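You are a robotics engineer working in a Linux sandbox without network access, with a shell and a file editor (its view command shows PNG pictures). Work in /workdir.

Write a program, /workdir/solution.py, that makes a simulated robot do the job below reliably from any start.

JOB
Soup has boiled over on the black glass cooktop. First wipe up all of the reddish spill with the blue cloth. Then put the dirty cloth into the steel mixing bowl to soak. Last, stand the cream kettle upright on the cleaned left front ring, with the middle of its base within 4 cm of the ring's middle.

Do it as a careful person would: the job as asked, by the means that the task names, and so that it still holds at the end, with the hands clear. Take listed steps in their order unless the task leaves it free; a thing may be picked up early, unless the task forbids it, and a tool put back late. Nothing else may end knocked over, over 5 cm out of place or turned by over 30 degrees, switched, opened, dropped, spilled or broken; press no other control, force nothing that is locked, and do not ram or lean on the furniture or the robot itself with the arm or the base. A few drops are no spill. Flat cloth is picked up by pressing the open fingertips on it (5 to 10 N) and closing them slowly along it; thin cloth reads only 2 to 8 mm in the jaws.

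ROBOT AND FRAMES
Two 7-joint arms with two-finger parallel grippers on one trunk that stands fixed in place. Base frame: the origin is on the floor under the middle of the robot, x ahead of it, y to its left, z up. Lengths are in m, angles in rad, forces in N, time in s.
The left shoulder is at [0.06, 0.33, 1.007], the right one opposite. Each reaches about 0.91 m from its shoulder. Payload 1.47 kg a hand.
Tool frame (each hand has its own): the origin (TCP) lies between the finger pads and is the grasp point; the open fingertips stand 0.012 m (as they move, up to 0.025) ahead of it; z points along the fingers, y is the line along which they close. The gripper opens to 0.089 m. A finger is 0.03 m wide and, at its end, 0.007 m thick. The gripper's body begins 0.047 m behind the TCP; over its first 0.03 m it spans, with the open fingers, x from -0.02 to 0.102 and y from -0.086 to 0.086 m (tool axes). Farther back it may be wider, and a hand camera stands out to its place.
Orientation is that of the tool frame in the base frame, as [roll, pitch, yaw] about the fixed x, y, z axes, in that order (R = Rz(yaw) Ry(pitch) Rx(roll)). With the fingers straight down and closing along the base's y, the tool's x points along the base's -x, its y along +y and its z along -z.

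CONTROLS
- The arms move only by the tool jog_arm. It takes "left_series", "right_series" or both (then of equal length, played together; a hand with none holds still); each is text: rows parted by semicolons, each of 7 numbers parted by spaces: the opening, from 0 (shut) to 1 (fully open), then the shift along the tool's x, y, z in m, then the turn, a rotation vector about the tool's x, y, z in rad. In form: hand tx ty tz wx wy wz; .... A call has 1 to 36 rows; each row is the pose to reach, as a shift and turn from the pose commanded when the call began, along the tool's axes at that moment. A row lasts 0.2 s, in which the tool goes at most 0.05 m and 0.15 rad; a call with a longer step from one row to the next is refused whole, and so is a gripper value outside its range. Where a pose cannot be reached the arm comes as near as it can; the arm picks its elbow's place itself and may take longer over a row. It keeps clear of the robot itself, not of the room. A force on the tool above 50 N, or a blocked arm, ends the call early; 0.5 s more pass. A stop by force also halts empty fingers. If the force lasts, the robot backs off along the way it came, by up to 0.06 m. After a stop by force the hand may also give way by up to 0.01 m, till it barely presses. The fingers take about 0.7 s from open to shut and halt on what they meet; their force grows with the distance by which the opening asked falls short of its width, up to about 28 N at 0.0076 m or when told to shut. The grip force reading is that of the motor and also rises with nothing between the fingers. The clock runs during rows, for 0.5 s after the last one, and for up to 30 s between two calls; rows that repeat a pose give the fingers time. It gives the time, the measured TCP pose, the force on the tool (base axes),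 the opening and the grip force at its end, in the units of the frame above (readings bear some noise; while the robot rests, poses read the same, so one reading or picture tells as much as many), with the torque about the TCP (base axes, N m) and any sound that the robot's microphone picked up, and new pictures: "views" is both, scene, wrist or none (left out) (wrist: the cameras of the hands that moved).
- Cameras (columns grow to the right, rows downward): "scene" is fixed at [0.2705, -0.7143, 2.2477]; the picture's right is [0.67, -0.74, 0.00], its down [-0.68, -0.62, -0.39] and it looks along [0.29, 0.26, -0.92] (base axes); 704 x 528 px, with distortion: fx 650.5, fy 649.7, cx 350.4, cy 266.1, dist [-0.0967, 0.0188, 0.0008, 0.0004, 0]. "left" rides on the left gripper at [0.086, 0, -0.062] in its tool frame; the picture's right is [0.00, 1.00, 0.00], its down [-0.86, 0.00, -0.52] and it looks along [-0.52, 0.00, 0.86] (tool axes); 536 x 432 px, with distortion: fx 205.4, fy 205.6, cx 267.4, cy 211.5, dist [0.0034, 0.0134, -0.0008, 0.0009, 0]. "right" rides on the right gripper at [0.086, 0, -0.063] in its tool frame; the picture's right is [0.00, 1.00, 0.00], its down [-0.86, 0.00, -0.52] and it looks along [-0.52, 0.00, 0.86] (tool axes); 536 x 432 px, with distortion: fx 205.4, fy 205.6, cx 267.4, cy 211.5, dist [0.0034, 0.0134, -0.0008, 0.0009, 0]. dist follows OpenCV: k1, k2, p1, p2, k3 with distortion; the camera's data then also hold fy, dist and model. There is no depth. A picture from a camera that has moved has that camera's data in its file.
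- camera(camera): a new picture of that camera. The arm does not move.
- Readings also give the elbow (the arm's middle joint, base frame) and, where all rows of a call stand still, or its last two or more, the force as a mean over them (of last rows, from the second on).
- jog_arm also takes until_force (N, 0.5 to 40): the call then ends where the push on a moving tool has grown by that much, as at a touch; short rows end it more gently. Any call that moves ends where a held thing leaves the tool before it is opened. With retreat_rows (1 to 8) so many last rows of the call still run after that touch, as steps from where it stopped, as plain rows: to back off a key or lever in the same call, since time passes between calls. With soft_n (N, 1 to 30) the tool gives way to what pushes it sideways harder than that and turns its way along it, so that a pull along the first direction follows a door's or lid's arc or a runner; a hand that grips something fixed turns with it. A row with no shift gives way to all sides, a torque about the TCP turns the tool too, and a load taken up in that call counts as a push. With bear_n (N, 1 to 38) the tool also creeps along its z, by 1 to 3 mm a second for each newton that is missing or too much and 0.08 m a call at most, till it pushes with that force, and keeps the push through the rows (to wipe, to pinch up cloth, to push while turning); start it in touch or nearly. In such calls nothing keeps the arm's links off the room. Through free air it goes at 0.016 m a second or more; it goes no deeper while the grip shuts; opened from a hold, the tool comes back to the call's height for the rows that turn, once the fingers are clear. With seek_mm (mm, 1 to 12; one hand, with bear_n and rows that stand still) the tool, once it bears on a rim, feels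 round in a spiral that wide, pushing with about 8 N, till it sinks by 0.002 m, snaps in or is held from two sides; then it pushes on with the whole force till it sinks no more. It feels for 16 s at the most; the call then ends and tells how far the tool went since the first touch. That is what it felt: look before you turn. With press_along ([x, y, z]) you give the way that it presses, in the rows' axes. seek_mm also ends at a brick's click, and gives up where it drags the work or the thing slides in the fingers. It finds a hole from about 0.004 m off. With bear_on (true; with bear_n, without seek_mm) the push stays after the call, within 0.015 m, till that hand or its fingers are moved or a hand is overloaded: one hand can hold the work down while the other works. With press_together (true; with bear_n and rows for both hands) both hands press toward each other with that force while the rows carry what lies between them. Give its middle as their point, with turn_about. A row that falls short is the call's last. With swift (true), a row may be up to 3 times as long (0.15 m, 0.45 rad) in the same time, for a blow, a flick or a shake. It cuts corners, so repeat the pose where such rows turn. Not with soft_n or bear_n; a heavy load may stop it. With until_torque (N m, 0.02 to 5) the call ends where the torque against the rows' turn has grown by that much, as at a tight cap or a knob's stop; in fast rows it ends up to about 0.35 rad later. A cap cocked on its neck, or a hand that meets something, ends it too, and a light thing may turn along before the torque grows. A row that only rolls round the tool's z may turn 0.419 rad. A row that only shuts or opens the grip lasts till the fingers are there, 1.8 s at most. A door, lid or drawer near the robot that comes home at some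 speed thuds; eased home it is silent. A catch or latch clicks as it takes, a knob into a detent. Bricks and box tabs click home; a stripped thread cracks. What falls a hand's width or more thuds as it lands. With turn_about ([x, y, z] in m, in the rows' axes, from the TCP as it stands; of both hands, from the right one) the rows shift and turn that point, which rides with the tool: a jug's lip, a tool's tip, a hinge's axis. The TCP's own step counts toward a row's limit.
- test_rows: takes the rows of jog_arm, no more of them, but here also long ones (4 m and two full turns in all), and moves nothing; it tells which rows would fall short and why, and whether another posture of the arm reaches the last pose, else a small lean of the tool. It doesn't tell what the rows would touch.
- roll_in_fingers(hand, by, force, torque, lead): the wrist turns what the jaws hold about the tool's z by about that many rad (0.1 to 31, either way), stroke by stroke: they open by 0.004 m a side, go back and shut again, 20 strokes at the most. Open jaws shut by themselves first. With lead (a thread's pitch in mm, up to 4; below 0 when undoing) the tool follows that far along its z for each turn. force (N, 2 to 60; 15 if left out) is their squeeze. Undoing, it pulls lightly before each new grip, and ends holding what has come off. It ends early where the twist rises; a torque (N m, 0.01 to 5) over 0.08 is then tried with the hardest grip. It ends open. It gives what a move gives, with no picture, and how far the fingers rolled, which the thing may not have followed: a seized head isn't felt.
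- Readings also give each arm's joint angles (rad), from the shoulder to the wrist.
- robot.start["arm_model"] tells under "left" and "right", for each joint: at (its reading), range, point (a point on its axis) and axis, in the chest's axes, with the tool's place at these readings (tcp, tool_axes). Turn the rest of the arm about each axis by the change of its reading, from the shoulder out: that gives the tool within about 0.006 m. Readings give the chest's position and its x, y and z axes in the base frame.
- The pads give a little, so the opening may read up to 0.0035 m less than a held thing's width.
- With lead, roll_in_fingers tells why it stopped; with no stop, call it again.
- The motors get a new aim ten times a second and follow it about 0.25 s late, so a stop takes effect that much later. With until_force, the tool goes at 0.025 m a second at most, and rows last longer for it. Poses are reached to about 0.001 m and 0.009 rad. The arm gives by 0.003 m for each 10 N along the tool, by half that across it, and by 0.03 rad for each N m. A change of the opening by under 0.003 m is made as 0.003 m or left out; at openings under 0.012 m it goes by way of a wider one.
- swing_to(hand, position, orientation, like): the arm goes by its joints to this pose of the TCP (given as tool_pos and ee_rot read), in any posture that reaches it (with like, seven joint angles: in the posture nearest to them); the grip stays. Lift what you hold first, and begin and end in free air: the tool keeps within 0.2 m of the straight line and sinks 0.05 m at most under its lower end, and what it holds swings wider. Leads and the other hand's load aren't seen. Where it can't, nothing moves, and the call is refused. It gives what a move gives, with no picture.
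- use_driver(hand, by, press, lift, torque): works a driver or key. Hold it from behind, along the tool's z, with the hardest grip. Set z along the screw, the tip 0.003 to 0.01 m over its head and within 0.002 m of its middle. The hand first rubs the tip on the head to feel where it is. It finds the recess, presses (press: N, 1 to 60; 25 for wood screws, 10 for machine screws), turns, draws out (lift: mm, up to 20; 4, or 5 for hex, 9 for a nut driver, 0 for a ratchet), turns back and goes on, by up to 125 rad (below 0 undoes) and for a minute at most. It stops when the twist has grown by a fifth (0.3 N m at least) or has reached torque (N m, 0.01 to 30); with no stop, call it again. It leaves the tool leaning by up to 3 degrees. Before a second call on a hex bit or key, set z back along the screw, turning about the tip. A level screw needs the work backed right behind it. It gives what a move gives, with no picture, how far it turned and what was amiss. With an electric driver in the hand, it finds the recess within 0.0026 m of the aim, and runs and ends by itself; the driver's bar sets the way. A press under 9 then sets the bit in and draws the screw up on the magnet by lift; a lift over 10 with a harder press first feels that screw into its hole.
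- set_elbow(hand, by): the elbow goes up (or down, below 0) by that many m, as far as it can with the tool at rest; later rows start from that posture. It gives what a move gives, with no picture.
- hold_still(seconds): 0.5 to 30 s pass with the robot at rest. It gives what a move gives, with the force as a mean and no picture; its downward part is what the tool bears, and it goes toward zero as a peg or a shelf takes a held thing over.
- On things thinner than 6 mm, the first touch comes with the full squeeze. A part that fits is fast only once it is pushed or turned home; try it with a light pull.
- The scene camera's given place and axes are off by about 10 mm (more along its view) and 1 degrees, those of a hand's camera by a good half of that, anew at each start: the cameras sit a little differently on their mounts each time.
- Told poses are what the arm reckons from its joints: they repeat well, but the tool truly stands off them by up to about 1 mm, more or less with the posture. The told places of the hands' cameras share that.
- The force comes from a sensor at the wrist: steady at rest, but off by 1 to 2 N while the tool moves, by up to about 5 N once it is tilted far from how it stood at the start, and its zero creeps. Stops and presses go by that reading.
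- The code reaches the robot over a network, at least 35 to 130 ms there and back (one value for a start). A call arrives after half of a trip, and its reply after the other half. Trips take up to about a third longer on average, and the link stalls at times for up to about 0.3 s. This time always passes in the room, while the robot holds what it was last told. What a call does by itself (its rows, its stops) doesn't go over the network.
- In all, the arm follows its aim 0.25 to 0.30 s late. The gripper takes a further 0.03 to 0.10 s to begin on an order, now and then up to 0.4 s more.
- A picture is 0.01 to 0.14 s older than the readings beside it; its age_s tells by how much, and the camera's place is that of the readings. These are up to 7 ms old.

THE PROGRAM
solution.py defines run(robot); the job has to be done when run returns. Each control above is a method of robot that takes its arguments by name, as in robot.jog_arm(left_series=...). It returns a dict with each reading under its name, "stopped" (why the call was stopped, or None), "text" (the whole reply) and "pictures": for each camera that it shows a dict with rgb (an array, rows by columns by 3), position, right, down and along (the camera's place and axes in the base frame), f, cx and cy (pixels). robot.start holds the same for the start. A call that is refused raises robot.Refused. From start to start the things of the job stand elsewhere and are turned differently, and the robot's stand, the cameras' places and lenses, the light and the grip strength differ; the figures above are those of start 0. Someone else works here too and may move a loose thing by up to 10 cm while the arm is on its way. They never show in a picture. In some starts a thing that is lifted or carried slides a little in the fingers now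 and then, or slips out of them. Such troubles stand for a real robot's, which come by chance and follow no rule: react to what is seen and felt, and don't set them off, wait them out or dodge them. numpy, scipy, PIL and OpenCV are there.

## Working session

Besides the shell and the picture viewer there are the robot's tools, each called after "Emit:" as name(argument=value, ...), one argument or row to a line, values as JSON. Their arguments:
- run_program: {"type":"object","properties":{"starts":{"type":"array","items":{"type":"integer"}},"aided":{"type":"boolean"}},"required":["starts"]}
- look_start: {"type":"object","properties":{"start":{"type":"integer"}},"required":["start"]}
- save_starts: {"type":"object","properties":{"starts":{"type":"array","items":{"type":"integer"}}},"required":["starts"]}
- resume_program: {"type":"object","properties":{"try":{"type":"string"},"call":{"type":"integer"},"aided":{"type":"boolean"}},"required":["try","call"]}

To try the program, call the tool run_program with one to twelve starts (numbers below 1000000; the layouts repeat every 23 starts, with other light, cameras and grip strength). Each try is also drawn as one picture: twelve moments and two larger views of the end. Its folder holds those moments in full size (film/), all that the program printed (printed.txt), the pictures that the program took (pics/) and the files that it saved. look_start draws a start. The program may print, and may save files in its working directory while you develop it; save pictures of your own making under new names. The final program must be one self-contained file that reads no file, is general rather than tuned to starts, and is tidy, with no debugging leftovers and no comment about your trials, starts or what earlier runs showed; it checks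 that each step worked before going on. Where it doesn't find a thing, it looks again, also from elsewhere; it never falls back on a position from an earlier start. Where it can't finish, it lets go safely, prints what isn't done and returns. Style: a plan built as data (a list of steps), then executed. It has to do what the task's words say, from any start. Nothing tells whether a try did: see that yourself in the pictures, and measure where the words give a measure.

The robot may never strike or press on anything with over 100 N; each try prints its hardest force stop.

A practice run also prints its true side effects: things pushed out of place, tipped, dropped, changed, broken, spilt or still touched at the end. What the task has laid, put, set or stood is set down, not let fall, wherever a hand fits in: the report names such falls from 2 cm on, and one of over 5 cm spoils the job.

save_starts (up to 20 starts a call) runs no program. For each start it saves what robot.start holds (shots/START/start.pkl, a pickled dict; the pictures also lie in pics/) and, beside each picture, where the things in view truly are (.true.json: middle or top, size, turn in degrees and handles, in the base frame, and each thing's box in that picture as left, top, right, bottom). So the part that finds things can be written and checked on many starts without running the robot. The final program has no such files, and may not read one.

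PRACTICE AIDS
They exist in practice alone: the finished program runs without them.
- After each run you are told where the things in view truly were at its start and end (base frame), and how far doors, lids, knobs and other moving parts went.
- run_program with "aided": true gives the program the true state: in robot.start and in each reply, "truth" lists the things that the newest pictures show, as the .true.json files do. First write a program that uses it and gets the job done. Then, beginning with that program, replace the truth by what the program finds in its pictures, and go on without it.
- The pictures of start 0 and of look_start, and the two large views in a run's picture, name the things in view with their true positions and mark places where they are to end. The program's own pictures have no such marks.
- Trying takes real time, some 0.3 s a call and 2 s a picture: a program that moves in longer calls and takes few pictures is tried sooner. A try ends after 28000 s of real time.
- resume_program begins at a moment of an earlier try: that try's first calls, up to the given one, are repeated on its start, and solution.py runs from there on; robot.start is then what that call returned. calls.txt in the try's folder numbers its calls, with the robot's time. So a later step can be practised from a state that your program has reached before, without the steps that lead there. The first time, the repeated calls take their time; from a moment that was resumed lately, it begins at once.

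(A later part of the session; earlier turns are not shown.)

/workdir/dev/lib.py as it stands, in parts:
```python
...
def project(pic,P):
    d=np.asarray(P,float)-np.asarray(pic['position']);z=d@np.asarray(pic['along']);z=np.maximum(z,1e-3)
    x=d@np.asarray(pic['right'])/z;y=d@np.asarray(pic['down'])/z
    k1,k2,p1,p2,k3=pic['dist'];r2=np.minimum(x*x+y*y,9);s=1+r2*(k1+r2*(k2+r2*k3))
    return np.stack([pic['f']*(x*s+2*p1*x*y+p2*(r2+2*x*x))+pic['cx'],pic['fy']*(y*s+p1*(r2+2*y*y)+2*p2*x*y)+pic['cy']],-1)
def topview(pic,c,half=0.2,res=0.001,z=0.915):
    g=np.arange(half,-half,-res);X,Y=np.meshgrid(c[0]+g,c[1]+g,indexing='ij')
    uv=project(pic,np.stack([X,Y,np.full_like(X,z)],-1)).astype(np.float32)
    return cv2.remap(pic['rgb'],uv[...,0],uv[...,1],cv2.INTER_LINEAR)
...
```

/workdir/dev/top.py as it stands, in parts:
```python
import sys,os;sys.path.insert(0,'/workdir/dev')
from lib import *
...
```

Emit:
run_program(
  starts=[2,3,4,6,14,15],
  aided=true,
)

```text
start 2: the program ran to its end; ended at 137 s after 80 calls; force stops 0; side effects: none; picture: runs/008_start2/film.png
truly, at the start (base frame, m): blue microfiber cloth middle [0.752, -0.119, 0.921], its own corners [[0.687, -0.293, 0.918], [0.7, -0.292, 0.925], [0.656, 0.027, 0.924], [0.654, 0.028, 0.918]], 52% lying open; steel mixing bowl middle [0.458, -0.536, 0.965], turned 92.0 degrees; stovetop kettle middle [0.76, -0.458, 1.05], turned -90.0 degrees; left front ring top [0.536, -0.111, 0.915], turned -90.0 degrees
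truly, at the end (base frame, m): blue microfiber cloth middle [0.449, -0.531, 0.955], its own corners [[0.389, -0.512, 0.949], [0.38, -0.536, 0.954], [0.408, -0.479, 0.956], [0.408, -0.495, 0.941]], 13% lying open; steel mixing bowl middle [0.458, -0.536, 0.965], turned 92.0 degrees; stovetop kettle middle [0.532, -0.13, 1.05], turned -90.0 degrees; kettle lid middle [0.532, -0.112, 1.062], turned -90.0 degrees; kettle whistle cap middle [0.532, -0.235, 1.045], turned to -0.0 degrees (shut 0.0, open 70.0); power boost button middle [0.924, 0.06, 1.082], slid to -0.0 (shut 0.0, open 0.003); left front knob middle [0.928, 0.031, 1.127], turned to 0.0 degrees (shut 0.0, open 300.0); left rear knob middle [0.927, -0.044, 1.127], turned to 0.0 degrees (shut 0.0, open 300.0); white scrub sponge middle [0.582, 0.5, 0.914]
truly, parts that move: power boost button slides from 0 (shut) to 3 (open) mm: -0 at the start, -0 to -0 on the way, -0 at the end; left front knob turns from 0 (shut) to 300 (open) degrees: 0 at the start, 0 to 0 on the way, 0 at the end; left rear knob turns from 0 (shut) to 300 (open) degrees: 0 at the start, 0 to 0 on the way, 0 at the end; oven light key slides from 0 (shut) to 2 (open) mm: -0 at the start, -0 to -0 on the way, -0 at the end; clear key slides from 0 (shut) to 2 (open) mm: -0 at the start, -0 to -0 on the way, -0 at the end; bake key slides from 0 (shut) to 2 (open) mm: -0 at the start, -0 to -0 on the way, -0 at the end; panel lock key slides from 0 (shut) to 2 (open) mm: -0 at the start, -0 to -0 on the way, -0 at the end; oven heat knob turns from 0 (shut) to 300 (open) degrees: 0 at the start, 0 to 0 on the way, 0 at the end

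insp 45.0 [ 0.5362 -0.2711  1.1956] f [-0.1  0.4 -0.2] w 0.0103 el [0.0702, -0.327, 1.3041] 
touch 51.8 [ 0.5871 -0.0609  0.9747] f [-0.1 -0.6  3.9] w 0.0103 el [0.2139, -0.2708, 1.2551] stopped in row 6 (right hand): the force on the tool changed by as much as was asked; the commanded pose now l
wipe 59.5 [ 0.4679 -0.1608  0.9691] f [2.7 0.2 9. ] w 0.0103 el [0.0809, -0.3162, 1.3041] 
insp 63.8 [ 0.5357 -0.2714  1.1944] f [-0.5  0.3 -0.3] w 0.0103 el [0.0689, -0.327, 1.3051] 
touch 71.0 [ 0.592  -0.0508  0.9746] f [ 0.1 -0.1  4.3] w 0.0103 el [0.2221, -0.2651, 1.248] stopped in row 7 (right hand): the force on the tool changed by as much as was asked; the commanded pose now l
wipe 77.2 [ 0.61   -0.1707  0.9678] f [-2.6  0.3 10. ] w 0.0103 el [0.2059, -0.2981, 1.2639] 
insp 81.6 [ 0.5361 -0.2706  1.1951] f [-0.1  0.4  0.1] w 0.0103 el [0.0691, -0.327, 1.3039] 
over 85.3 [ 0.4581 -0.5367  1.2004] f [-0.3 -0.3 -0.4] w 0.0103 el [0.108, -0.3539, 1.3] 
in 93.6 [ 0.459  -0.5366  0.9819] f [ 0.6 -0.6  2.7] w 0.0103 el [0.085, -0.35, 1.3031] stopped in row 10 (right hand): the force on the tool changed by as much as was asked; the commanded pose now 
  MOVED soak blue microfiber cloth [0.447, -0.537, 1.028] [0.449, -0.531, 0.955] None None
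[0.449, -0.531, 0.955] 1.016 [ 0.458 -0.536  0.965]
pre 106.2 [ 0.5399 -0.4399  1.1904] f [-0.5  0.2  0.6] w 0.0888 el [-0.0319, -0.2561, 1.2799] 
at 114.4 [ 0.7678 -0.4399  1.1694] f [-0.6 -0.1  0.4] w 0.0708 el [0.1759, -0.375, 1.2771] 
shut 118.2 [ 0.7681 -0.4399  1.169 ] f [-1.   0.2  0.8] w 0.0259 el [0.1759, -0.3761, 1.2769] 
lift 120.9 [ 0.7682 -0.4395  1.1947] f [ -0.2   0.6 -10.7] w 0.0259 el [0.1751, -0.3739, 1.278] 
  MOVED k5 stovetop kettle [0.76, -0.458, 1.05] [0.759, -0.46, 1.076] -90.0 1
c1 125.5 [ 0.7393 -0.1921  1.1937] f [ -0.6   0.1 -10.3] w 0.0259 el [0.144, -0.1669, 1.2409] 
c2 128.7 [ 0.5413 -0.1106  1.195 ] f [ -0.4   0.3 -11.2] w 0.0259 el [-0.0468, -0.109, 1.1748] 
  MOVED k6 stovetop kettle [0.759, -0.46, 1.076] [0.532, -0.131, 1.076] -90.0 1
down 132.0 [ 0.5409 -0.1109  1.1695] f [-0.2  0.2 -8.3] w 0.0259 el [-0.051, -0.0961, 1.1529] stopped in row 12 (right hand): the force on the tool changed by as much as was asked; the commanded pose now 
  MOVED k7 stovetop kettle [0.532, -0.131, 1.076] [0.532, -0.13, 1.05] -90.0 0
{'name': 'stovetop kettle', 'centre': [0.532, -0.13, 1.05], 'size': [0.242, 0.201, 0.269], 'yaw': -90.0, 'tilt': 0, 'foot_top_z': [0.915, 1.184], 'handles': [[0.532, -0.112, 1.17]]}

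start 3: the program ran to its end; ended at 137 s after 80 calls; force stops 0; side effects: none; picture: runs/008_start3/film.png
truly, at the start (base frame, m): blue microfiber cloth middle [0.802, -0.119, 0.921], its own corners [[0.737, -0.293, 0.918], [0.75, -0.292, 0.925], [0.706, 0.027, 0.924], [0.704, 0.028, 0.918]], 52% lying open; steel mixing bowl middle [0.514, -0.471, 0.965], turned -92.0 degrees; stovetop kettle middle [0.81, -0.458, 1.05], turned -90.0 degrees; left front ring top [0.586, -0.111, 0.915], turned -90.0 degrees
truly, at the end (base frame, m): blue microfiber cloth middle [0.507, -0.475, 0.953], its own corners [[0.444, -0.45, 0.949], [0.438, -0.47, 0.953], [0.459, -0.422, 0.95], [0.467, -0.431, 0.938]], 14% lying open; steel mixing bowl middle [0.514, -0.471, 0.965], turned -92.0 degrees; stovetop kettle middle [0.582, -0.132, 1.05], turned -90.0 degrees; kettle lid middle [0.582, -0.114, 1.062], turned -90.0 degrees; kettle whistle cap middle [0.581, -0.237, 1.045], turned to -0.0 degrees (shut 0.0, open 70.0); power boost button middle [0.974, 0.06, 1.082], slid to -0.0 (shut 0.0, open 0.003); left front knob middle [0.978, 0.031, 1.127], turned to 0.0 degrees (shut 0.0, open 300.0); left rear knob middle [0.977, -0.044, 1.127], turned to 0.0 degrees (shut 0.0, open 300.0)
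truly, parts that move: power boost button slides from 0 (shut) to 3 (open) mm: -0 at the start, -0 to -0 on the way, -0 at the end; left front knob turns from 0 (shut) to 300 (open) degrees: 0 at the start, 0 to 0 on the way, 0 at the end; left rear knob turns from 0 (shut) to 300 (open) degrees: 0 at the start, 0 to 0 on the way, 0 at the end; oven light key slides from 0 (shut) to 2 (open) mm: -0 at the start, -0 to -0 on the way, -0 at the end; clear key slides from 0 (shut) to 2 (open) mm: -0 at the start, -0 to -0 on the way, -0 at the end; panel lock key slides from 0 (shut) to 2 (open) mm: -0 at the start, -0 to -0 on the way, -0 at the end; oven heat knob turns from 0 (shut) to 300 (open) degrees: 0 at the start, 0 to 0 on the way, 0 at the end; minus ten seconds key slides from 0 (shut) to 2 (open) mm: -0 at the start, -0 to -0 on the way, -0 at the end
.275, 1.235] 
insp 44.6 [ 0.5854 -0.2703  1.1946] f [-0.6  0.1  0. ] w 0.0104 el [0.12, -0.322, 1.2981] 
touch 51.7 [ 0.6363 -0.06    0.9669] f [0.2 1.1 4.2] w 0.0104 el [0.254, -0.2538, 1.2189] stopped in row 8 (right hand): the force on the tool changed by as much as was asked; the commanded pose now l
wipe 59.3 [ 0.5166 -0.1612  0.953 ] f [ 2.  -0.3  8.9] w 0.0104 el [0.1289, -0.308, 1.2959] 
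insp 63.9 [ 0.5859 -0.2724  1.1955] f [-0.4  0.2 -0.3] w 0.0104 el [0.121, -0.323, 1.298] 
touch 71.5 [ 0.6415 -0.0507  0.9614] f [-0.4  0.1  3.6] w 0.0104 el [0.261, -0.2479, 1.2099] stopped in row 10 (right hand): the force on the tool changed by as much as was asked; the commanded pose now 
wipe 77.7 [ 0.6597 -0.1705  0.9542] f [-2.7 -0.2 10.1] w 0.0104 el [0.2501, -0.2882, 1.2321] 
insp 82.1 [ 0.5855 -0.2714  1.1941] f [-0.6  0.1  0.1] w 0.0104 el [0.1179, -0.3229, 1.2989] 
over 85.0 [ 0.5142 -0.4708  1.2005] f [ 0.   0.  -0.3] w 0.0104 el [0.1399, -0.3509, 1.2931] 
in 93.3 [ 0.5139 -0.4705  0.9806] f [0.3 0.1 1.8] w 0.0104 el [0.1139, -0.3458, 1.2989] stopped in row 11 (right hand): the force on the tool changed by as much as was asked; the commanded pose now 
  MOVED soak blue microfiber cloth [0.504, -0.473, 1.029] [0.507, -0.475, 0.953] None None
[0.507, -0.475, 0.953] 1.01 [ 0.514 -0.471  0.965]
pre 105.5 [ 0.5902 -0.4394  1.1899] f [-2.2 -1.   1.2] w 0.0888 el [0.0151, -0.2769, 1.296] 
at 113.4 [ 0.8183 -0.4403  1.1696] f [-2. -1.  1.] w 0.0707 el [0.2251, -0.392, 1.2472] 
shut 116.4 [ 0.8182 -0.4403  1.1695] f [-1.7 -1.2  1.7] w 0.0259 el [0.2241, -0.3911, 1.2481] 
lift 119.2 [ 0.8177 -0.4393  1.1944] f [ -1.7  -0.5 -10.2] w 0.0259 el [0.2249, -0.3899, 1.247] 
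  MOVED k5 stovetop kettle [0.81, -0.458, 1.05] [0.809, -0.46, 1.075] -90.0 1
c1 123.6 [ 0.7906 -0.1919  1.1938] f [-2.1 -1.  -9.7] w 0.0259 el [0.1981, -0.177, 1.2221] 
c2 126.6 [ 0.5904 -0.1111  1.1943] f [-2.2 -1.2 -9.8] w 0.0255 el [-0.0009, -0.0951, 1.1797] 
  MOVED k6 stovetop kettle [0.809, -0.46, 1.075] [0.582, -0.13, 1.074] -90.0 2
down 129.6 [ 0.5903 -0.1107  1.1706] f [-1.8 -1.  -7.9] w 0.0255 el [-0.004, -0.079, 1.1541] stopped in row 11 (right hand): the force on the tool changed by as much as was asked; the commanded pose now 
  MOVED k7 stovetop kettle [0.582, -0.13, 1.074] [0.582, -0.132, 1.05] -90.0 0
{'name': 'stovetop kettle', 'centre': [0.582, -0.132, 1.05], 'size': [0.242, 0.201, 0.269], 'yaw': -90.0, 'tilt': 0, 'foot_top_z': [0.915, 1.184], 'handles': [[0.582, -0.114, 1.17]]}

start 4: the program ran to its end; ended at 136 s after 80 calls; force stops 0; side effects: none; picture: runs/008_start4/film.png
truly, at the start (base frame, m): blue microfiber cloth middle [0.752, -0.169, 0.921], its own corners [[0.687, -0.343, 0.918], [0.7, -0.342, 0.925], [0.656, -0.023, 0.924], [0.654, -0.022, 0.918]], 52% lying open; steel mixing bowl middle [0.452, -0.426, 0.965], turned -176.0 degrees; stovetop kettle middle [0.76, -0.508, 1.05], turned -90.0 degrees; left front ring top [0.536, -0.161, 0.915], turned -90.0 degrees
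truly, at the end (base frame, m): blue microfiber cloth middle [0.441, -0.404, 0.949], its own corners [[0.371, -0.45, 0.968], [0.375, -0.448, 0.971], [0.425, -0.337, 0.965], [0.375, -0.38, 0.973]], 16% lying open; steel mixing bowl middle [0.451, -0.418, 0.965], turned -176.0 degrees; stovetop kettle middle [0.533, -0.179, 1.05], turned -90.0 degrees; kettle lid middle [0.533, -0.161, 1.062], turned -90.0 degrees; kettle whistle cap middle [0.534, -0.284, 1.045], turned to -0.0 degrees (shut 0.0, open 70.0); power boost button middle [0.924, 0.01, 1.082], slid to -0.0 (shut 0.0, open 0.003); left front knob middle [0.928, -0.019, 1.127], turned to 0.0 degrees (shut 0.0, open 300.0); white scrub sponge middle [0.582, 0.45, 0.914]
truly, parts that move: power boost button slides from 0 (shut) to 3 (open) mm: -0 at the start, -0 to -0 on the way, -0 at the end; left front knob turns from 0 (shut) to 300 (open) degrees: 0 at the start, 0 to 0 on the way, 0 at the end; left rear knob turns from 0 (shut) to 300 (open) degrees: 0 at the start, 0 to 0 on the way, 0 at the end; oven light key slides from 0 (shut) to 2 (open) mm: -0 at the start, -0 to -0 on the way, -0 at the end; clear key slides from 0 (shut) to 2 (open) mm: -0 at the start, -0 to -0 on the way, -0 at the end; bake key slides from 0 (shut) to 2 (open) mm: -0 at the start, -0 to -0 on the way, -0 at the end; panel lock key slides from 0 (shut) to 2 (open) mm: -0 at the start, -0 to -0 on the way, -0 at the end; oven heat knob turns from 0 (shut) to 300 (open) degrees: 0 at the start, 0 to 0 on the way, 0 at the end
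59, 1.3049] 
touch 52.5 [ 0.5869 -0.1115  0.9686] f [ 0.3 -0.4  3.7] w 0.0108 el [0.1981, -0.2781, 1.265] stopped in row 7 (right hand): the force on the tool changed by as much as was asked; the commanded pose now l
wipe 60.1 [ 0.4681 -0.2099  0.9613] f [ 3.2 -0.5 10. ] w 0.0108 el [0.0671, -0.326, 1.3051] 
insp 64.5 [ 0.5355 -0.3204  1.1952] f [ 0.1  0.3 -0.2] w 0.0108 el [0.064, -0.3351, 1.305] 
touch 71.5 [ 0.5916 -0.1012  0.9663] f [ 0.2 -0.6  3.4] w 0.0108 el [0.205, -0.2759, 1.2609] stopped in row 8 (right hand): the force on the tool changed by as much as was asked; the commanded pose now l
wipe 77.9 [ 0.6098 -0.2198  0.9601] f [-3.1 -0.2 10.1] w 0.0108 el [0.1972, -0.3041, 1.2701] 
insp 82.3 [ 0.5354 -0.322   1.1938] f [ 0.1  0.4 -0.4] w 0.0108 el [0.0641, -0.334, 1.3049] 
over 84.7 [ 0.4527 -0.4261  1.1997] f [ 0.1 -0.1 -0.4] w 0.0108 el [0.0631, -0.3411, 1.3039] 
in 93.2 [ 0.4525 -0.4259  0.9773] f [ 0.3 -0.6  2.1] w 0.0108 el [0.0441, -0.341, 1.3039] stopped in row 11 (right hand): the force on the tool changed by as much as was asked; the commanded pose now 
  MOVED soak blue microfiber cloth [0.441, -0.427, 1.029] [0.441, -0.404, 0.949] None None
  MOVED soak steel mixing bowl [0.452, -0.426, 0.965] [0.451, -0.418, 0.965] -176.0 0
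[0.441, -0.404, 0.949] 0.999 [ 0.452 -0.426  0.965]
pre 105.3 [ 0.54   -0.4894  1.1898] f [1.9 1.8 1. ] w 0.0884 el [-0.0279, -0.559, 1.1761] 
at 113.5 [ 0.7682 -0.4902  1.1702] f [1.9 1.6 1.2] w 0.0716 el [0.1931, -0.5419, 1.169] 
shut 116.9 [ 0.7687 -0.4904  1.1682] f [ 2.6  1.1 -0.1] w 0.0259 el [0.1941, -0.543, 1.166] 
lift 119.6 [ 0.7687 -0.4903  1.1956] f [  1.9   1.  -10.1] w 0.0259 el [0.1891, -0.5281, 1.188] 
  MOVED k5 stovetop kettle [0.76, -0.508, 1.05] [0.76, -0.509, 1.078] -90.0 1
c1 123.4 [ 0.7383 -0.2402  1.1953] f [  1.7   1.6 -10.4] w 0.0259 el [0.2569, -0.428, 1.2078] 
c2 127.2 [ 0.5407 -0.1617  1.1946] f [  2.1   1.5 -10.3] w 0.0259 el [0.185, -0.4151, 1.2631] 
  MOVED k6 stovetop kettle [0.76, -0.509, 1.078] [0.533, -0.181, 1.076] -90.0 1
down 130.5 [ 0.5412 -0.1624  1.1683] f [ 1.9  1.5 -8.3] w 0.0259 el [0.176, -0.401, 1.272] stopped in row 12 (right hand): the force on the tool changed by as much as was asked; the commanded pose now 
  MOVED k7 stovetop kettle [0.533, -0.181, 1.076] [0.533, -0.179, 1.05] -90.0 0
{'name': 'stovetop kettle', 'centre': [0.533, -0.179, 1.05], 'size': [0.242, 0.201, 0.269], 'yaw': -90.0, 'tilt': 0, 'foot_top_z': [0.915, 1.184], 'handles': [[0.533, -0.161, 1.17]]}

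start 6: the program ran to its end; ended at 136 s after 80 calls; force stops 0; side effects: none; picture: runs/008_start6/film.png
truly, at the start (base frame, m): blue microfiber cloth middle [0.802, -0.119, 0.921], its own corners [[0.737, -0.293, 0.918], [0.75, -0.292, 0.925], [0.706, 0.027, 0.924], [0.704, 0.028, 0.918]], 52% lying open; steel mixing bowl middle [0.544, -0.517, 0.965], turned -82.0 degrees; stovetop kettle middle [0.81, -0.458, 1.05], turned -90.0 degrees; left front ring top [0.586, -0.111, 0.915], turned -90.0 degrees
truly, at the end (base frame, m): blue microfiber cloth middle [0.534, -0.507, 0.955], its own corners [[0.463, -0.503, 0.961], [0.471, -0.567, 0.972], [0.491, -0.46, 0.958], [0.497, -0.471, 0.942]], 14% lying open; steel mixing bowl middle [0.544, -0.517, 0.965], turned -82.0 degrees; stovetop kettle middle [0.583, -0.129, 1.05], turned -90.0 degrees; kettle lid middle [0.583, -0.111, 1.062], turned -90.0 degrees; kettle whistle cap middle [0.583, -0.234, 1.045], turned to -0.0 degrees (shut 0.0, open 70.0); power boost button middle [0.974, 0.06, 1.082], slid to -0.0 (shut 0.0, open 0.003); left front knob middle [0.978, 0.031, 1.127], turned to 0.0 degrees (shut 0.0, open 300.0); left rear knob middle [0.977, -0.044, 1.127], turned to 0.0 degrees (shut 0.0, open 300.0); white scrub sponge middle [0.632, 0.5, 0.914]
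truly, parts that move: power boost button slides from 0 (shut) to 3 (open) mm: -0 at the start, -0 to -0 on the way, -0 at the end; left front knob turns from 0 (shut) to 300 (open) degrees: 0 at the start, 0 to 0 on the way, 0 at the end; left rear knob turns from 0 (shut) to 300 (open) degrees: 0 at the start, 0 to 0 on the way, 0 at the end; oven light key slides from 0 (shut) to 2 (open) mm: -0 at the start, -0 to -0 on the way, -0 at the end; clear key slides from 0 (shut) to 2 (open) mm: -0 at the start, -0 to -0 on the way, -0 at the end; bake key slides from 0 (shut) to 2 (open) mm: -0 at the start, -0 to -0 on the way, -0 at the end; panel lock key slides from 0 (shut) to 2 (open) mm: -0 at the start, -0 to -0 on the way, -0 at the end; oven heat knob turns from 0 (shut) to 300 (open) degrees: 0 at the start, 0 to 0 on the way, 0 at the end
1, 1.236] 
insp 44.4 [ 0.586  -0.2712  1.1944] f [ 0.2  0.5 -0.4] w 0.0104 el [0.12, -0.3229, 1.2991] 
touch 51.1 [ 0.6366 -0.0613  0.972 ] f [0.3 0.2 3.8] w 0.0104 el [0.2532, -0.2552, 1.2211] stopped in row 7 (right hand): the force on the tool changed by as much as was asked; the commanded pose now l
wipe 58.7 [ 0.5178 -0.1602  0.966 ] f [ 2.9  0.7 10.1] w 0.0104 el [0.127, -0.3081, 1.2962] 
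insp 62.9 [ 0.5856 -0.2709  1.1942] f [ 0.1  0.3 -0.5] w 0.0104 el [0.1209, -0.3219, 1.2981] 
touch 69.7 [ 0.642  -0.0515  0.9736] f [ 0.1 -0.4  4.2] w 0.0104 el [0.262, -0.2479, 1.2089] stopped in row 7 (right hand): the force on the tool changed by as much as was asked; the commanded pose now l
wipe 75.8 [ 0.6589 -0.1698  0.9672] f [-2.8  0.   9.6] w 0.0104 el [0.249, -0.2881, 1.2331] 
insp 80.2 [ 0.5861 -0.271   1.1948] f [ 0.  -0.2 -0.4] w 0.0104 el [0.121, -0.3222, 1.298] 
over 83.4 [ 0.5431 -0.5162  1.1993] f [ 0.   0.7 -0.7] w 0.0104 el [0.1901, -0.371, 1.2711] 
in 91.5 [ 0.5438 -0.5177  0.9806] f [ 0.5 -0.6  2.9] w 0.0104 el [0.1541, -0.3579, 1.288] stopped in row 11 (right hand): the force on the tool changed by as much as was asked; the commanded pose now 
  MOVED soak blue microfiber cloth [0.535, -0.52, 1.03] [0.534, -0.507, 0.955] None None
[0.534, -0.507, 0.955] 1.013 [ 0.544 -0.517  0.965]
pre 104.4 [ 0.5896 -0.4401  1.19  ] f [-0.1  0.3  0.3] w 0.0887 el [0.0141, -0.276, 1.2958] 
at 112.2 [ 0.8179 -0.4401  1.1698] f [-0.6  0.1  0.1] w 0.0708 el [0.224, -0.3919, 1.247] 
shut 116.6 [ 0.8181 -0.4404  1.1685] f [-1.   0.4 -2.1] w 0.0261 el [0.224, -0.3931, 1.247] 
lift 119.1 [ 0.818  -0.44    1.1947] f [ -0.8   0.1 -11.3] w 0.0261 el [0.225, -0.389, 1.247] 
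  MOVED k5 stovetop kettle [0.81, -0.458, 1.05] [0.81, -0.461, 1.077] -90.0 2
c1 123.5 [ 0.7894 -0.1912  1.1936] f [ -0.1   0.3 -10.9] w 0.0261 el [0.196, -0.18, 1.2249] 
c2 126.5 [ 0.5899 -0.1105  1.1952] f [ -0.8   0.1 -11. ] w 0.0261 el [0.0001, -0.095, 1.179] 
  MOVED k6 stovetop kettle [0.81, -0.461, 1.077] [0.583, -0.131, 1.077] -90.0 1
down 129.6 [ 0.5906 -0.1112  1.1691] f [-0.1  0.1 -9.7] w 0.0261 el [-0.0031, -0.08, 1.1559] stopped in row 12 (right hand): the force on the tool changed by as much as was asked; the commanded pose now 
  MOVED k7 stovetop kettle [0.583, -0.131, 1.077] [0.583, -0.129, 1.05] -90.0 0
{'name': 'stovetop kettle', 'centre': [0.583, -0.129, 1.05], 'size': [0.242, 0.201, 0.269], 'yaw': -90.0, 'tilt': 0, 'foot_top_z': [0.915, 1.184], 'handles': [[0.583, -0.111, 1.17]]}

start 14: the program ran to its end; ended at 130 s after 80 calls; force stops 0; side effects: none; picture: runs/008_start14/film.png
truly, at the start (base frame, m): blue microfiber cloth middle [0.752, -0.069, 0.921], its own corners [[0.687, -0.243, 0.918], [0.7, -0.242, 0.925], [0.656, 0.077, 0.924], [0.654, 0.078, 0.918]], 52% lying open; steel mixing bowl middle [0.481, -0.342, 0.965], turned -173.0 degrees; stovetop kettle middle [0.76, -0.408, 1.05], turned -90.0 degrees; left front ring top [0.536, -0.061, 0.915], turned -90.0 degrees
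truly, at the end (base frame, m): blue microfiber cloth middle [0.472, -0.337, 0.953], its own corners [[0.402, -0.319, 0.96], [0.403, -0.34, 0.955], [0.414, -0.298, 0.965], [0.424, -0.304, 0.944]], 14% lying open; steel mixing bowl middle [0.481, -0.342, 0.965], turned -173.0 degrees; stovetop kettle middle [0.533, -0.079, 1.05], turned -90.0 degrees; kettle lid middle [0.533, -0.061, 1.062], turned -90.0 degrees; kettle whistle cap middle [0.532, -0.184, 1.045], turned to -0.0 degrees (shut 0.0, open 70.0); power boost button middle [0.924, 0.11, 1.082], slid to -0.0 (shut 0.0, open 0.003); left front knob middle [0.928, 0.081, 1.127], turned to 0.0 degrees (shut 0.0, open 300.0); left rear knob middle [0.927, 0.006, 1.127], turned to 0.0 degrees (shut 0.0, open 300.0)
truly, parts that move: power boost button slides from 0 (shut) to 3 (open) mm: -0 at the start, -0 to -0 on the way, -0 at the end; left front knob turns from 0 (shut) to 300 (open) degrees: 0 at the start, 0 to 0 on the way, 0 at the end; left rear knob turns from 0 (shut) to 300 (open) degrees: 0 at the start, 0 to 0 on the way, 0 at the end; oven light key slides from 0 (shut) to 2 (open) mm: -0 at the start, -0 to -0 on the way, -0 at the end; clear key slides from 0 (shut) to 2 (open) mm: -0 at the start, -0 to -0 on the way, -0 at the end; bake key slides from 0 (shut) to 2 (open) mm: -0 at the start, -0 to -0 on the way, -0 at the end; panel lock key slides from 0 (shut) to 2 (open) mm: -0 at the start, -0 to -0 on the way, -0 at the end; oven heat knob turns from 0 (shut) to 300 (open) degrees: 0 at the start, 0 to 0 on the way, 0 at the end
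.272, 1.2529] 
insp 43.8 [ 0.5357 -0.2208  1.1955] f [ 0.3  0.2 -0.2] w 0.0116 el [0.0781, -0.321, 1.304] 
touch 50.0 [ 0.5866 -0.0107  0.9735] f [-0.4 -0.1  3.7] w 0.0116 el [0.2319, -0.252, 1.237] stopped in row 7 (right hand): the force on the tool changed by as much as was asked; the commanded pose now l
wipe 57.6 [ 0.4684 -0.1108  0.9674] f [ 3.3 -0.1  9.4] w 0.0116 el [0.1, -0.307, 1.301] 
insp 61.7 [ 0.5359 -0.2212  1.195 ] f [ 0.2  0.3 -0.4] w 0.0116 el [0.0779, -0.3219, 1.304] 
touch 69.4 [ 0.5918 -0.0012  0.9736] f [-0.7  0.2  4.1] w 0.0116 el [0.24, -0.2441, 1.228] stopped in row 6 (right hand): the force on the tool changed by as much as was asked; the commanded pose now l
wipe 75.6 [ 0.6104 -0.1193  0.9668] f [-2.9 -0.2 10.1] w 0.0116 el [0.2191, -0.285, 1.2551] 
insp 79.7 [ 0.5359 -0.2215  1.1944] f [ 0.4  0.2 -0.1] w 0.0116 el [0.0769, -0.3219, 1.3041] 
over 81.8 [ 0.4809 -0.3421  1.1993] f [ 0.1  0.1 -0.3] w 0.0116 el [0.0839, -0.332, 1.3041] 
in 89.7 [ 0.4813 -0.3425  0.9835] f [-0.1 -0.2  2.3] w 0.0116 el [0.0627, -0.3329, 1.305] stopped in row 10 (right hand): the force on the tool changed by as much as was asked; the commanded pose now 
  MOVED soak blue microfiber cloth [0.47, -0.344, 1.026] [0.472, -0.337, 0.953] None None
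[0.472, -0.337, 0.953] 1.0 [ 0.481 -0.342  0.965]
pre 101.1 [ 0.5406 -0.3897  1.1897] f [ 1.1 -0.1  0.6] w 0.0883 el [0.0571, -0.5731, 1.179] 
at 108.9 [ 0.7682 -0.3898  1.1704] f [0.8 0.4 0.5] w 0.0715 el [0.2299, -0.5121, 1.1699] 
shut 111.7 [ 0.7688 -0.3898  1.1681] f [ 0.4  0.1 -3.6] w 0.026 el [0.2303, -0.513, 1.1689] 
lift 114.3 [ 0.7687 -0.3906  1.1954] f [  0.8   0.1 -10.9] w 0.026 el [0.2231, -0.4998, 1.189] 
  MOVED k5 stovetop kettle [0.76, -0.408, 1.05] [0.76, -0.411, 1.077] -90.0 1
c1 117.8 [ 0.74   -0.1405  1.1944] f [  0.9   0.2 -10.7] w 0.026 el [0.295, -0.3549, 1.1879] 
c2 121.5 [ 0.541  -0.0608  1.1954] f [  0.3   0.3 -10.9] w 0.026 el [0.2089, -0.3201, 1.2651] 
  MOVED k6 stovetop kettle [0.76, -0.411, 1.078] [0.532, -0.081, 1.078] -90.0 1
down 124.7 [ 0.5414 -0.0602  1.1679] f [ 0.5  0.7 -6.9] w 0.026 el [0.222, -0.3169, 1.2561] stopped in row 13 (right hand): the force on the tool changed by as much as was asked; the commanded pose now 
  MOVED k7 stovetop kettle [0.532, -0.081, 1.078] [0.533, -0.079, 1.05] -90.0 0
{'name': 'stovetop kettle', 'centre': [0.533, -0.079, 1.05], 'size': [0.242, 0.201, 0.269], 'yaw': -90.0, 'tilt': 0, 'foot_top_z': [0.915, 1.184], 'handles': [[0.533, -0.061, 1.17]]}

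start 15: the program ran to its end; ended at 136 s after 80 calls; force stops 0; side effects: none; picture: runs/008_start15/film.png
truly, at the start (base frame, m): blue microfiber cloth middle [0.802, -0.119, 0.921], its own corners [[0.737, -0.293, 0.918], [0.75, -0.292, 0.925], [0.706, 0.027, 0.924], [0.704, 0.028, 0.918]], 52% lying open; steel mixing bowl middle [0.545, -0.538, 0.965], turned 106.0 degrees; stovetop kettle middle [0.81, -0.458, 1.05], turned -90.0 degrees; left front ring top [0.586, -0.111, 0.915], turned -90.0 degrees
truly, at the end (base frame, m): blue microfiber cloth middle [0.536, -0.529, 0.955], its own corners [[0.467, -0.515, 0.957], [0.463, -0.542, 0.958], [0.485, -0.485, 0.957], [0.492, -0.495, 0.945]], 14% lying open; steel mixing bowl middle [0.545, -0.538, 0.965], turned 106.0 degrees; stovetop kettle middle [0.584, -0.129, 1.05], turned -90.0 degrees; kettle lid middle [0.584, -0.111, 1.062], turned -90.0 degrees; kettle whistle cap middle [0.584, -0.234, 1.045], turned to -0.0 degrees (shut 0.0, open 70.0); power boost button middle [0.974, 0.06, 1.082], slid to -0.0 (shut 0.0, open 0.003); left front knob middle [0.978, 0.031, 1.127], turned to 0.0 degrees (shut 0.0, open 300.0); left rear knob middle [0.977, -0.044, 1.127], turned to 0.0 degrees (shut 0.0, open 300.0); white scrub sponge middle [0.632, 0.5, 0.914]
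truly, parts that move: power boost button slides from 0 (shut) to 3 (open) mm: -0 at the start, -0 to -0 on the way, -0 at the end; left front knob turns from 0 (shut) to 300 (open) degrees: 0 at the start, 0 to 0 on the way, 0 at the end; left rear knob turns from 0 (shut) to 300 (open) degrees: 0 at the start, 0 to 0 on the way, 0 at the end; oven light key slides from 0 (shut) to 2 (open) mm: -0 at the start, -0 to -0 on the way, -0 at the end; clear key slides from 0 (shut) to 2 (open) mm: -0 at the start, -0 to -0 on the way, -0 at the end; bake key slides from 0 (shut) to 2 (open) mm: -0 at the start, -0 to -0 on the way, -0 at the end; panel lock key slides from 0 (shut) to 2 (open) mm: -0 at the start, -0 to -0 on the way, -0 at the end; oven heat knob turns from 0 (shut) to 300 (open) degrees: 0 at the start, 0 to 0 on the way, 0 at the end
61, 1.2349] 
insp 44.8 [ 0.5859 -0.2703  1.1951] f [-0.1  0.1 -0.7] w 0.0104 el [0.1221, -0.3228, 1.298] 
touch 51.4 [ 0.6368 -0.0604  0.9726] f [-0.7  0.3  3.6] w 0.0104 el [0.256, -0.2558, 1.2189] stopped in row 7 (right hand): the force on the tool changed by as much as was asked; the commanded pose now l
wipe 59.0 [ 0.5182 -0.1617  0.9662] f [2.7 0.  9.8] w 0.0104 el [0.126, -0.3081, 1.297] 
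insp 63.2 [ 0.5857 -0.2713  1.1955] f [ 0.   0.2 -0.6] w 0.0104 el [0.1191, -0.3231, 1.2993] 
touch 69.9 [ 0.6417 -0.0506  0.9749] f [-0.6 -0.1  4.1] w 0.0104 el [0.2622, -0.249, 1.21] stopped in row 6 (right hand): the force on the tool changed by as much as was asked; the commanded pose now l
wipe 76.1 [ 0.6599 -0.1709  0.9687] f [-3.1  0.5 10.1] w 0.0104 el [0.2509, -0.288, 1.232] 
insp 80.3 [ 0.586  -0.2715  1.1946] f [ 0.   0.1 -0.5] w 0.0104 el [0.1221, -0.323, 1.2979] 
over 83.6 [ 0.5446 -0.5376  1.199 ] f [-0.2  0.2 -0.5] w 0.0104 el [0.1999, -0.381, 1.265] 
in 91.7 [ 0.5456 -0.5385  0.9821] f [-0.5 -0.4  2.7] w 0.0104 el [0.1612, -0.364, 1.2848] stopped in row 11 (right hand): the force on the tool changed by as much as was asked; the commanded pose now 
  MOVED soak blue microfiber cloth [0.534, -0.54, 1.03] [0.536, -0.529, 0.955] None None
[0.536, -0.529, 0.955] 1.005 [ 0.545 -0.538  0.965]
pre 103.5 [ 0.5896 -0.4404  1.19  ] f [ 0.1  0.1 -0.4] w 0.0886 el [0.0142, -0.2771, 1.2959] 
at 111.4 [ 0.8179 -0.4404  1.1692] f [ 0.  -0.1 -0.3] w 0.0716 el [0.224, -0.3881, 1.248] 
shut 115.8 [ 0.8178 -0.4402  1.1691] f [-0.6  0.3 -2. ] w 0.0259 el [0.224, -0.3881, 1.248] 
lift 118.4 [ 0.8178 -0.4404  1.1944] f [ -0.1  -0.1 -11.8] w 0.0259 el [0.224, -0.3911, 1.247] 
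  MOVED k5 stovetop kettle [0.81, -0.458, 1.05] [0.81, -0.46, 1.075] -90.0 1
c1 122.8 [ 0.7892 -0.1925  1.195 ] f [  0.1   0.  -11.5] w 0.0259 el [0.1971, -0.1789, 1.2239] 
c2 126.6 [ 0.591  -0.1095  1.1933] f [  0.1   0.  -11.6] w 0.0259 el [-0.0, -0.0921, 1.1759] 
  MOVED k6 stovetop kettle [0.81, -0.46, 1.075] [0.583, -0.13, 1.074] -90.0 1
down 129.6 [ 0.5913 -0.1097  1.1692] f [ 0.3  0.4 -7.4] w 0.0259 el [-0.0019, -0.0801, 1.157] stopped in row 11 (right hand): the force on the tool changed by as much as was asked; the commanded pose now 
  MOVED k7 stovetop kettle [0.583, -0.13, 1.074] [0.584, -0.129, 1.05] -90.0 0
{'name': 'stovetop kettle', 'centre': [0.584, -0.129, 1.05], 'size': [0.242, 0.201, 0.269], 'yaw': -90.0, 'tilt': 0, 'foot_top_z': [0.915, 1.184], 'handles': [[0.584, -0.111, 1.17]]}
```

```bash
cd /workdir; ls runs; df -h . | tail -1; grep -H -E "MOVED|LOST|held|left the|slip" runs/0*/printed.txt | cut -c1-220
```

```text
003_start0
004_start0
005_start0
006_start0
007_start0
008_start14
008_start15
008_start2
008_start3
008_start4
008_start6
/dev/vda        252G  1.8G   80G   3% /
runs/008_start14/printed.txt:  MOVED soak blue microfiber cloth [0.47, -0.344, 1.026] [0.472, -0.337, 0.953] None None
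runs/008_start14/printed.txt:  MOVED k5 stovetop kettle [0.76, -0.408, 1.05] [0.76, -0.411, 1.077] -90.0 1
runs/008_start14/printed.txt:  MOVED k6 stovetop kettle [0.76, -0.411, 1.078] [0.532, -0.081, 1.078] -90.0 1
runs/008_start14/printed.txt:  MOVED k7 stovetop kettle [0.532, -0.081, 1.078] [0.533, -0.079, 1.05] -90.0 0
runs/008_start15/printed.txt:  MOVED soak blue microfiber cloth [0.534, -0.54, 1.03] [0.536, -0.529, 0.955] None None
runs/008_start15/printed.txt:  MOVED k5 stovetop kettle [0.81, -0.458, 1.05] [0.81, -0.46, 1.075] -90.0 1
runs/008_start15/printed.txt:  MOVED k6 stovetop kettle [0.81, -0.46, 1.075] [0.583, -0.13, 1.074] -90.0 1
runs/008_start15/printed.txt:  MOVED k7 stovetop kettle [0.583, -0.13, 1.074] [0.584, -0.129, 1.05] -90.0 0
runs/008_start2/printed.txt:  MOVED soak blue microfiber cloth [0.447, -0.537, 1.028] [0.449, -0.531, 0.955] None None
runs/008_start2/printed.txt:  MOVED k5 stovetop kettle [0.76, -0.458, 1.05] [0.759, -0.46, 1.076] -90.0 1
runs/008_start2/printed.txt:  MOVED k6 stovetop kettle [0.759, -0.46, 1.076] [0.532, -0.131, 1.076] -90.0 1
runs/008_start2/printed.txt:  MOVED k7 stovetop kettle [0.532, -0.131, 1.076] [0.532, -0.13, 1.05] -90.0 0
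runs/008_start3/printed.txt:  MOVED soak blue microfiber cloth [0.504, -0.473, 1.029] [0.507, -0.475, 0.953] None None
runs/008_start3/printed.txt:  MOVED k5 stovetop kettle [0.81, -0.458, 1.05] [0.809, -0.46, 1.075] -90.0 1
runs/008_start3/printed.txt:  MOVED k6 stovetop kettle [0.809, -0.46, 1.075] [0.582, -0.13, 1.074] -90.0 2
runs/008_start3/printed.txt:  MOVED k7 stovetop kettle [0.582, -0.13, 1.074] [0.582, -0.132, 1.05] -90.0 0
runs/008_start4/printed.txt:  MOVED soak blue microfiber cloth [0.441, -0.427, 1.029] [0.441, -0.404, 0.949] None None
runs/008_start4/printed.txt:  MOVED soak steel mixing bowl [0.452, -0.426, 0.965] [0.451, -0.418, 0.965] -176.0 0
runs/008_start4/printed.txt:  MOVED k5 stovetop kettle [0.76, -0.508, 1.05] [0.76, -0.509, 1.078] -90.0 1
runs/008_start4/printed.txt:  MOVED k6 stovetop kettle [0.76, -0.509, 1.078] [0.533, -0.181, 1.076] -90.0 1
runs/008_start4/printed.txt:  MOVED k7 stovetop kettle [0.533, -0.181, 1.076] [0.533, -0.179, 1.05] -90.0 0
runs/008_start6/printed.txt:  MOVED soak blue microfiber cloth [0.535, -0.52, 1.03] [0.534, -0.507, 0.955] None None
runs/008_start6/printed.txt:  MOVED k5 stovetop kettle [0.81, -0.458, 1.05] [0.81, -0.461, 1.077] -90.0 2
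runs/008_start6/printed.txt:  MOVED k6 stovetop kettle [0.81, -0.461, 1.077] [0.583, -0.131, 1.077] -90.0 1
runs/008_start6/printed.txt:  MOVED k7 stovetop kettle [0.583, -0.131, 1.077] [0.583, -0.129, 1.05] -90.0 0
```

```bash
cd /workdir; cat > dev/data.py <<'E'
import sys,glob;sys.path.insert(0,'/workdir/dev')
from lib import *
def load(run):
    return pickle.load(open(f'/workdir/runs/{run}/data.pkl','rb'))
def get(D,tag,cam):
    for t,p,T,*r in D:
        if t==tag and cam in p: return p[cam],T
    return None,None
def grid(ims,cols,out='/workdir/dev/s.jpg'):
    ims=list(ims)
    while len(ims)%cols: ims.append(np.zeros_like(ims[0]))
    cv2.imwrite(out,np.vstack([np.hstack(ims[i:i+cols]) for i in range(0,len(ims),cols)])[:,:,::-1],[1,92])
def lab(im,t):
    im=np.ascontiguousarray(im);cv2.putText(im,t,(3,14),0,0.45,(255,255,0),1);return im
RUNS=['008_start%d'%s for s in (2,3,4,6,14,15)]
E
python3 - <<'E'
import sys;sys.path.insert(0,'dev')
from data import *
ims=[]
for r in RUNS:
    D=load(r)
    for tag,cam in [('survey','right'),('insp0','left'),('insp0','right'),('insp1','left'),('insp1','right'),('insp2','right'),('insp2','scene')]:
        p,T=get(D,tag,cam);im=topview(p,T['left front ring']['top'],0.16,0.32/220)[:220,:220]
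        ims.append(lab(np.clip(im*1.7,0,255).astype(np.uint8),r[4:]+tag+cam))
    p,T=get(D,'soak','right');ims.append(topview(p,T['steel mixing bowl']['centre'],0.16,0.32/220,1.015)[:220,:220])
grid(ims,8)
E
```

```text
(no output)
```

View /workdir/dev/s.jpg

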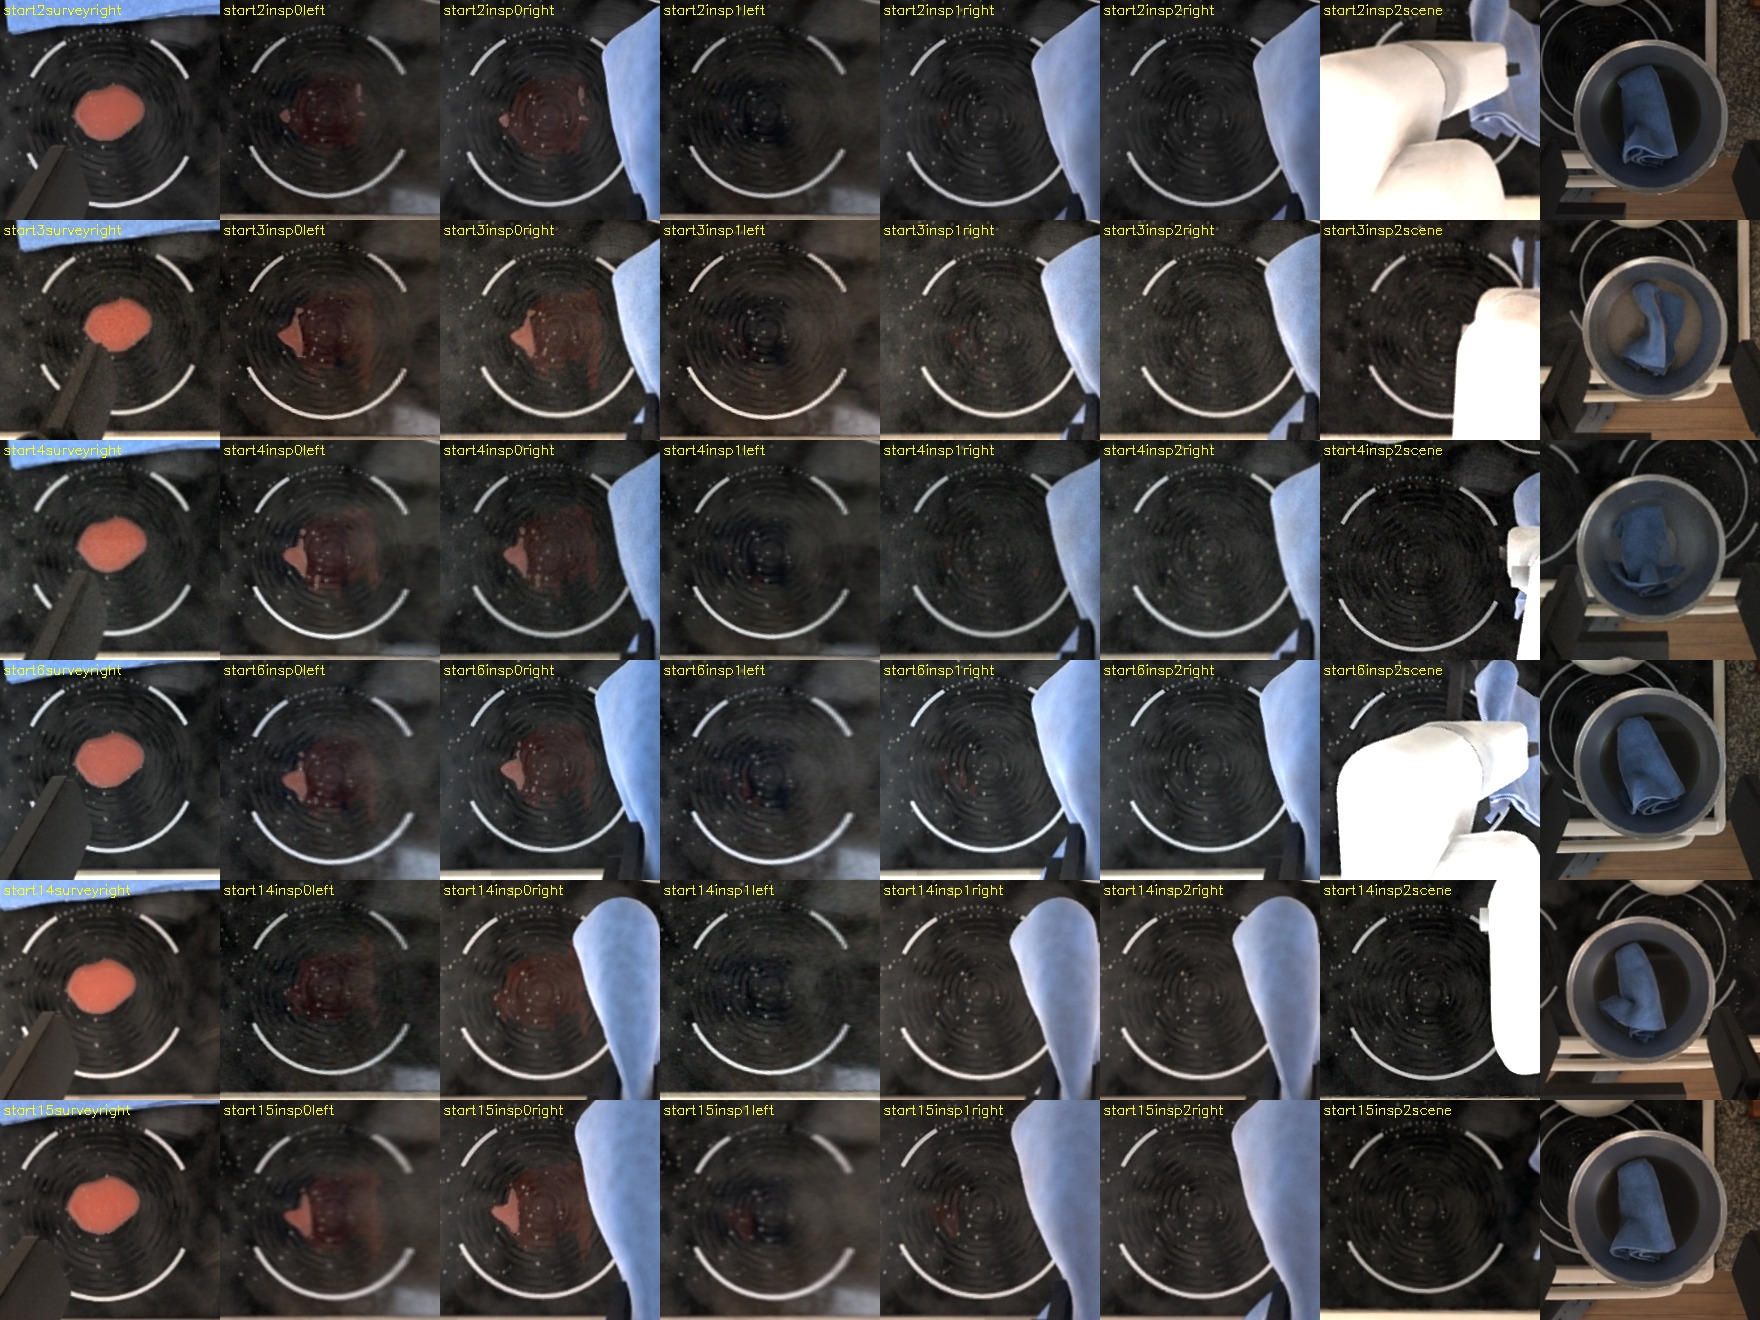

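```bash
cd /workdir; python3 - <<'E'
import sys;sys.path.insert(0,'dev')
from data import *
prof=np.array([(0.082,0),(0.095,0.012),(0.1005,0.04),(0.097,0.07),(0.085,0.1),(0.068,0.122),(0.05,0.135)])
def draw(p,h,sc=1):
    im=cv2.resize(p['rgb'],None,fx=sc,fy=sc,interpolation=cv2.INTER_CUBIC)
    a=np.linspace(0,6.283,48);P=np.array([[h[0]+r*np.cos(t),h[1]+r*np.sin(t),0.915+z] for r,z in prof for t in a])
    cv2.polylines(im,[cv2.convexHull(((project(p,P)+.5)*sc-.5).astype(np.int32))],True,(255,0,0),1)
    return im
ims=[]
for r,tag in [(RUNS[0],'k1'),(RUNS[3],'k2'),(RUNS[4],'k1')]:
    D=load(r);p,T=get(D,tag,'right');h=T['stovetop kettle']['handles'][0]
    y=np.arange(0.16,-0.16,-0.000625);z=np.arange(1.21,0.89,-0.000625);Z,Y=np.meshgrid(z,y,indexing='ij')
    uv=project(p,np.stack([np.full_like(Y,h[0]),Y+h[1],Z],-1)).astype(np.float32);im=cv2.remap(p['rgb'],uv[...,0],uv[...,1],1)
    for k in range(0,512,32): cv2.line(im,(k,0),(k,511),(0,255,0) if k==256 else (0,120,255),1);cv2.line(im,(0,k),(511,k),(0,255,0) if k==64 else (0,120,255),1)
    ims.append(im[:512,:512])
for r,tag,c in [(RUNS[0],'k1','right'),(RUNS[3],'survey','right'),(RUNS[4],'k7','left')]:
    D=load(r);p,T=get(D,tag,c);ims.append(cv2.resize(draw(p,T['stovetop kettle']['handles'][0]),(512,512)))
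grid(ims,3)
E
```

```text
(no output)
```

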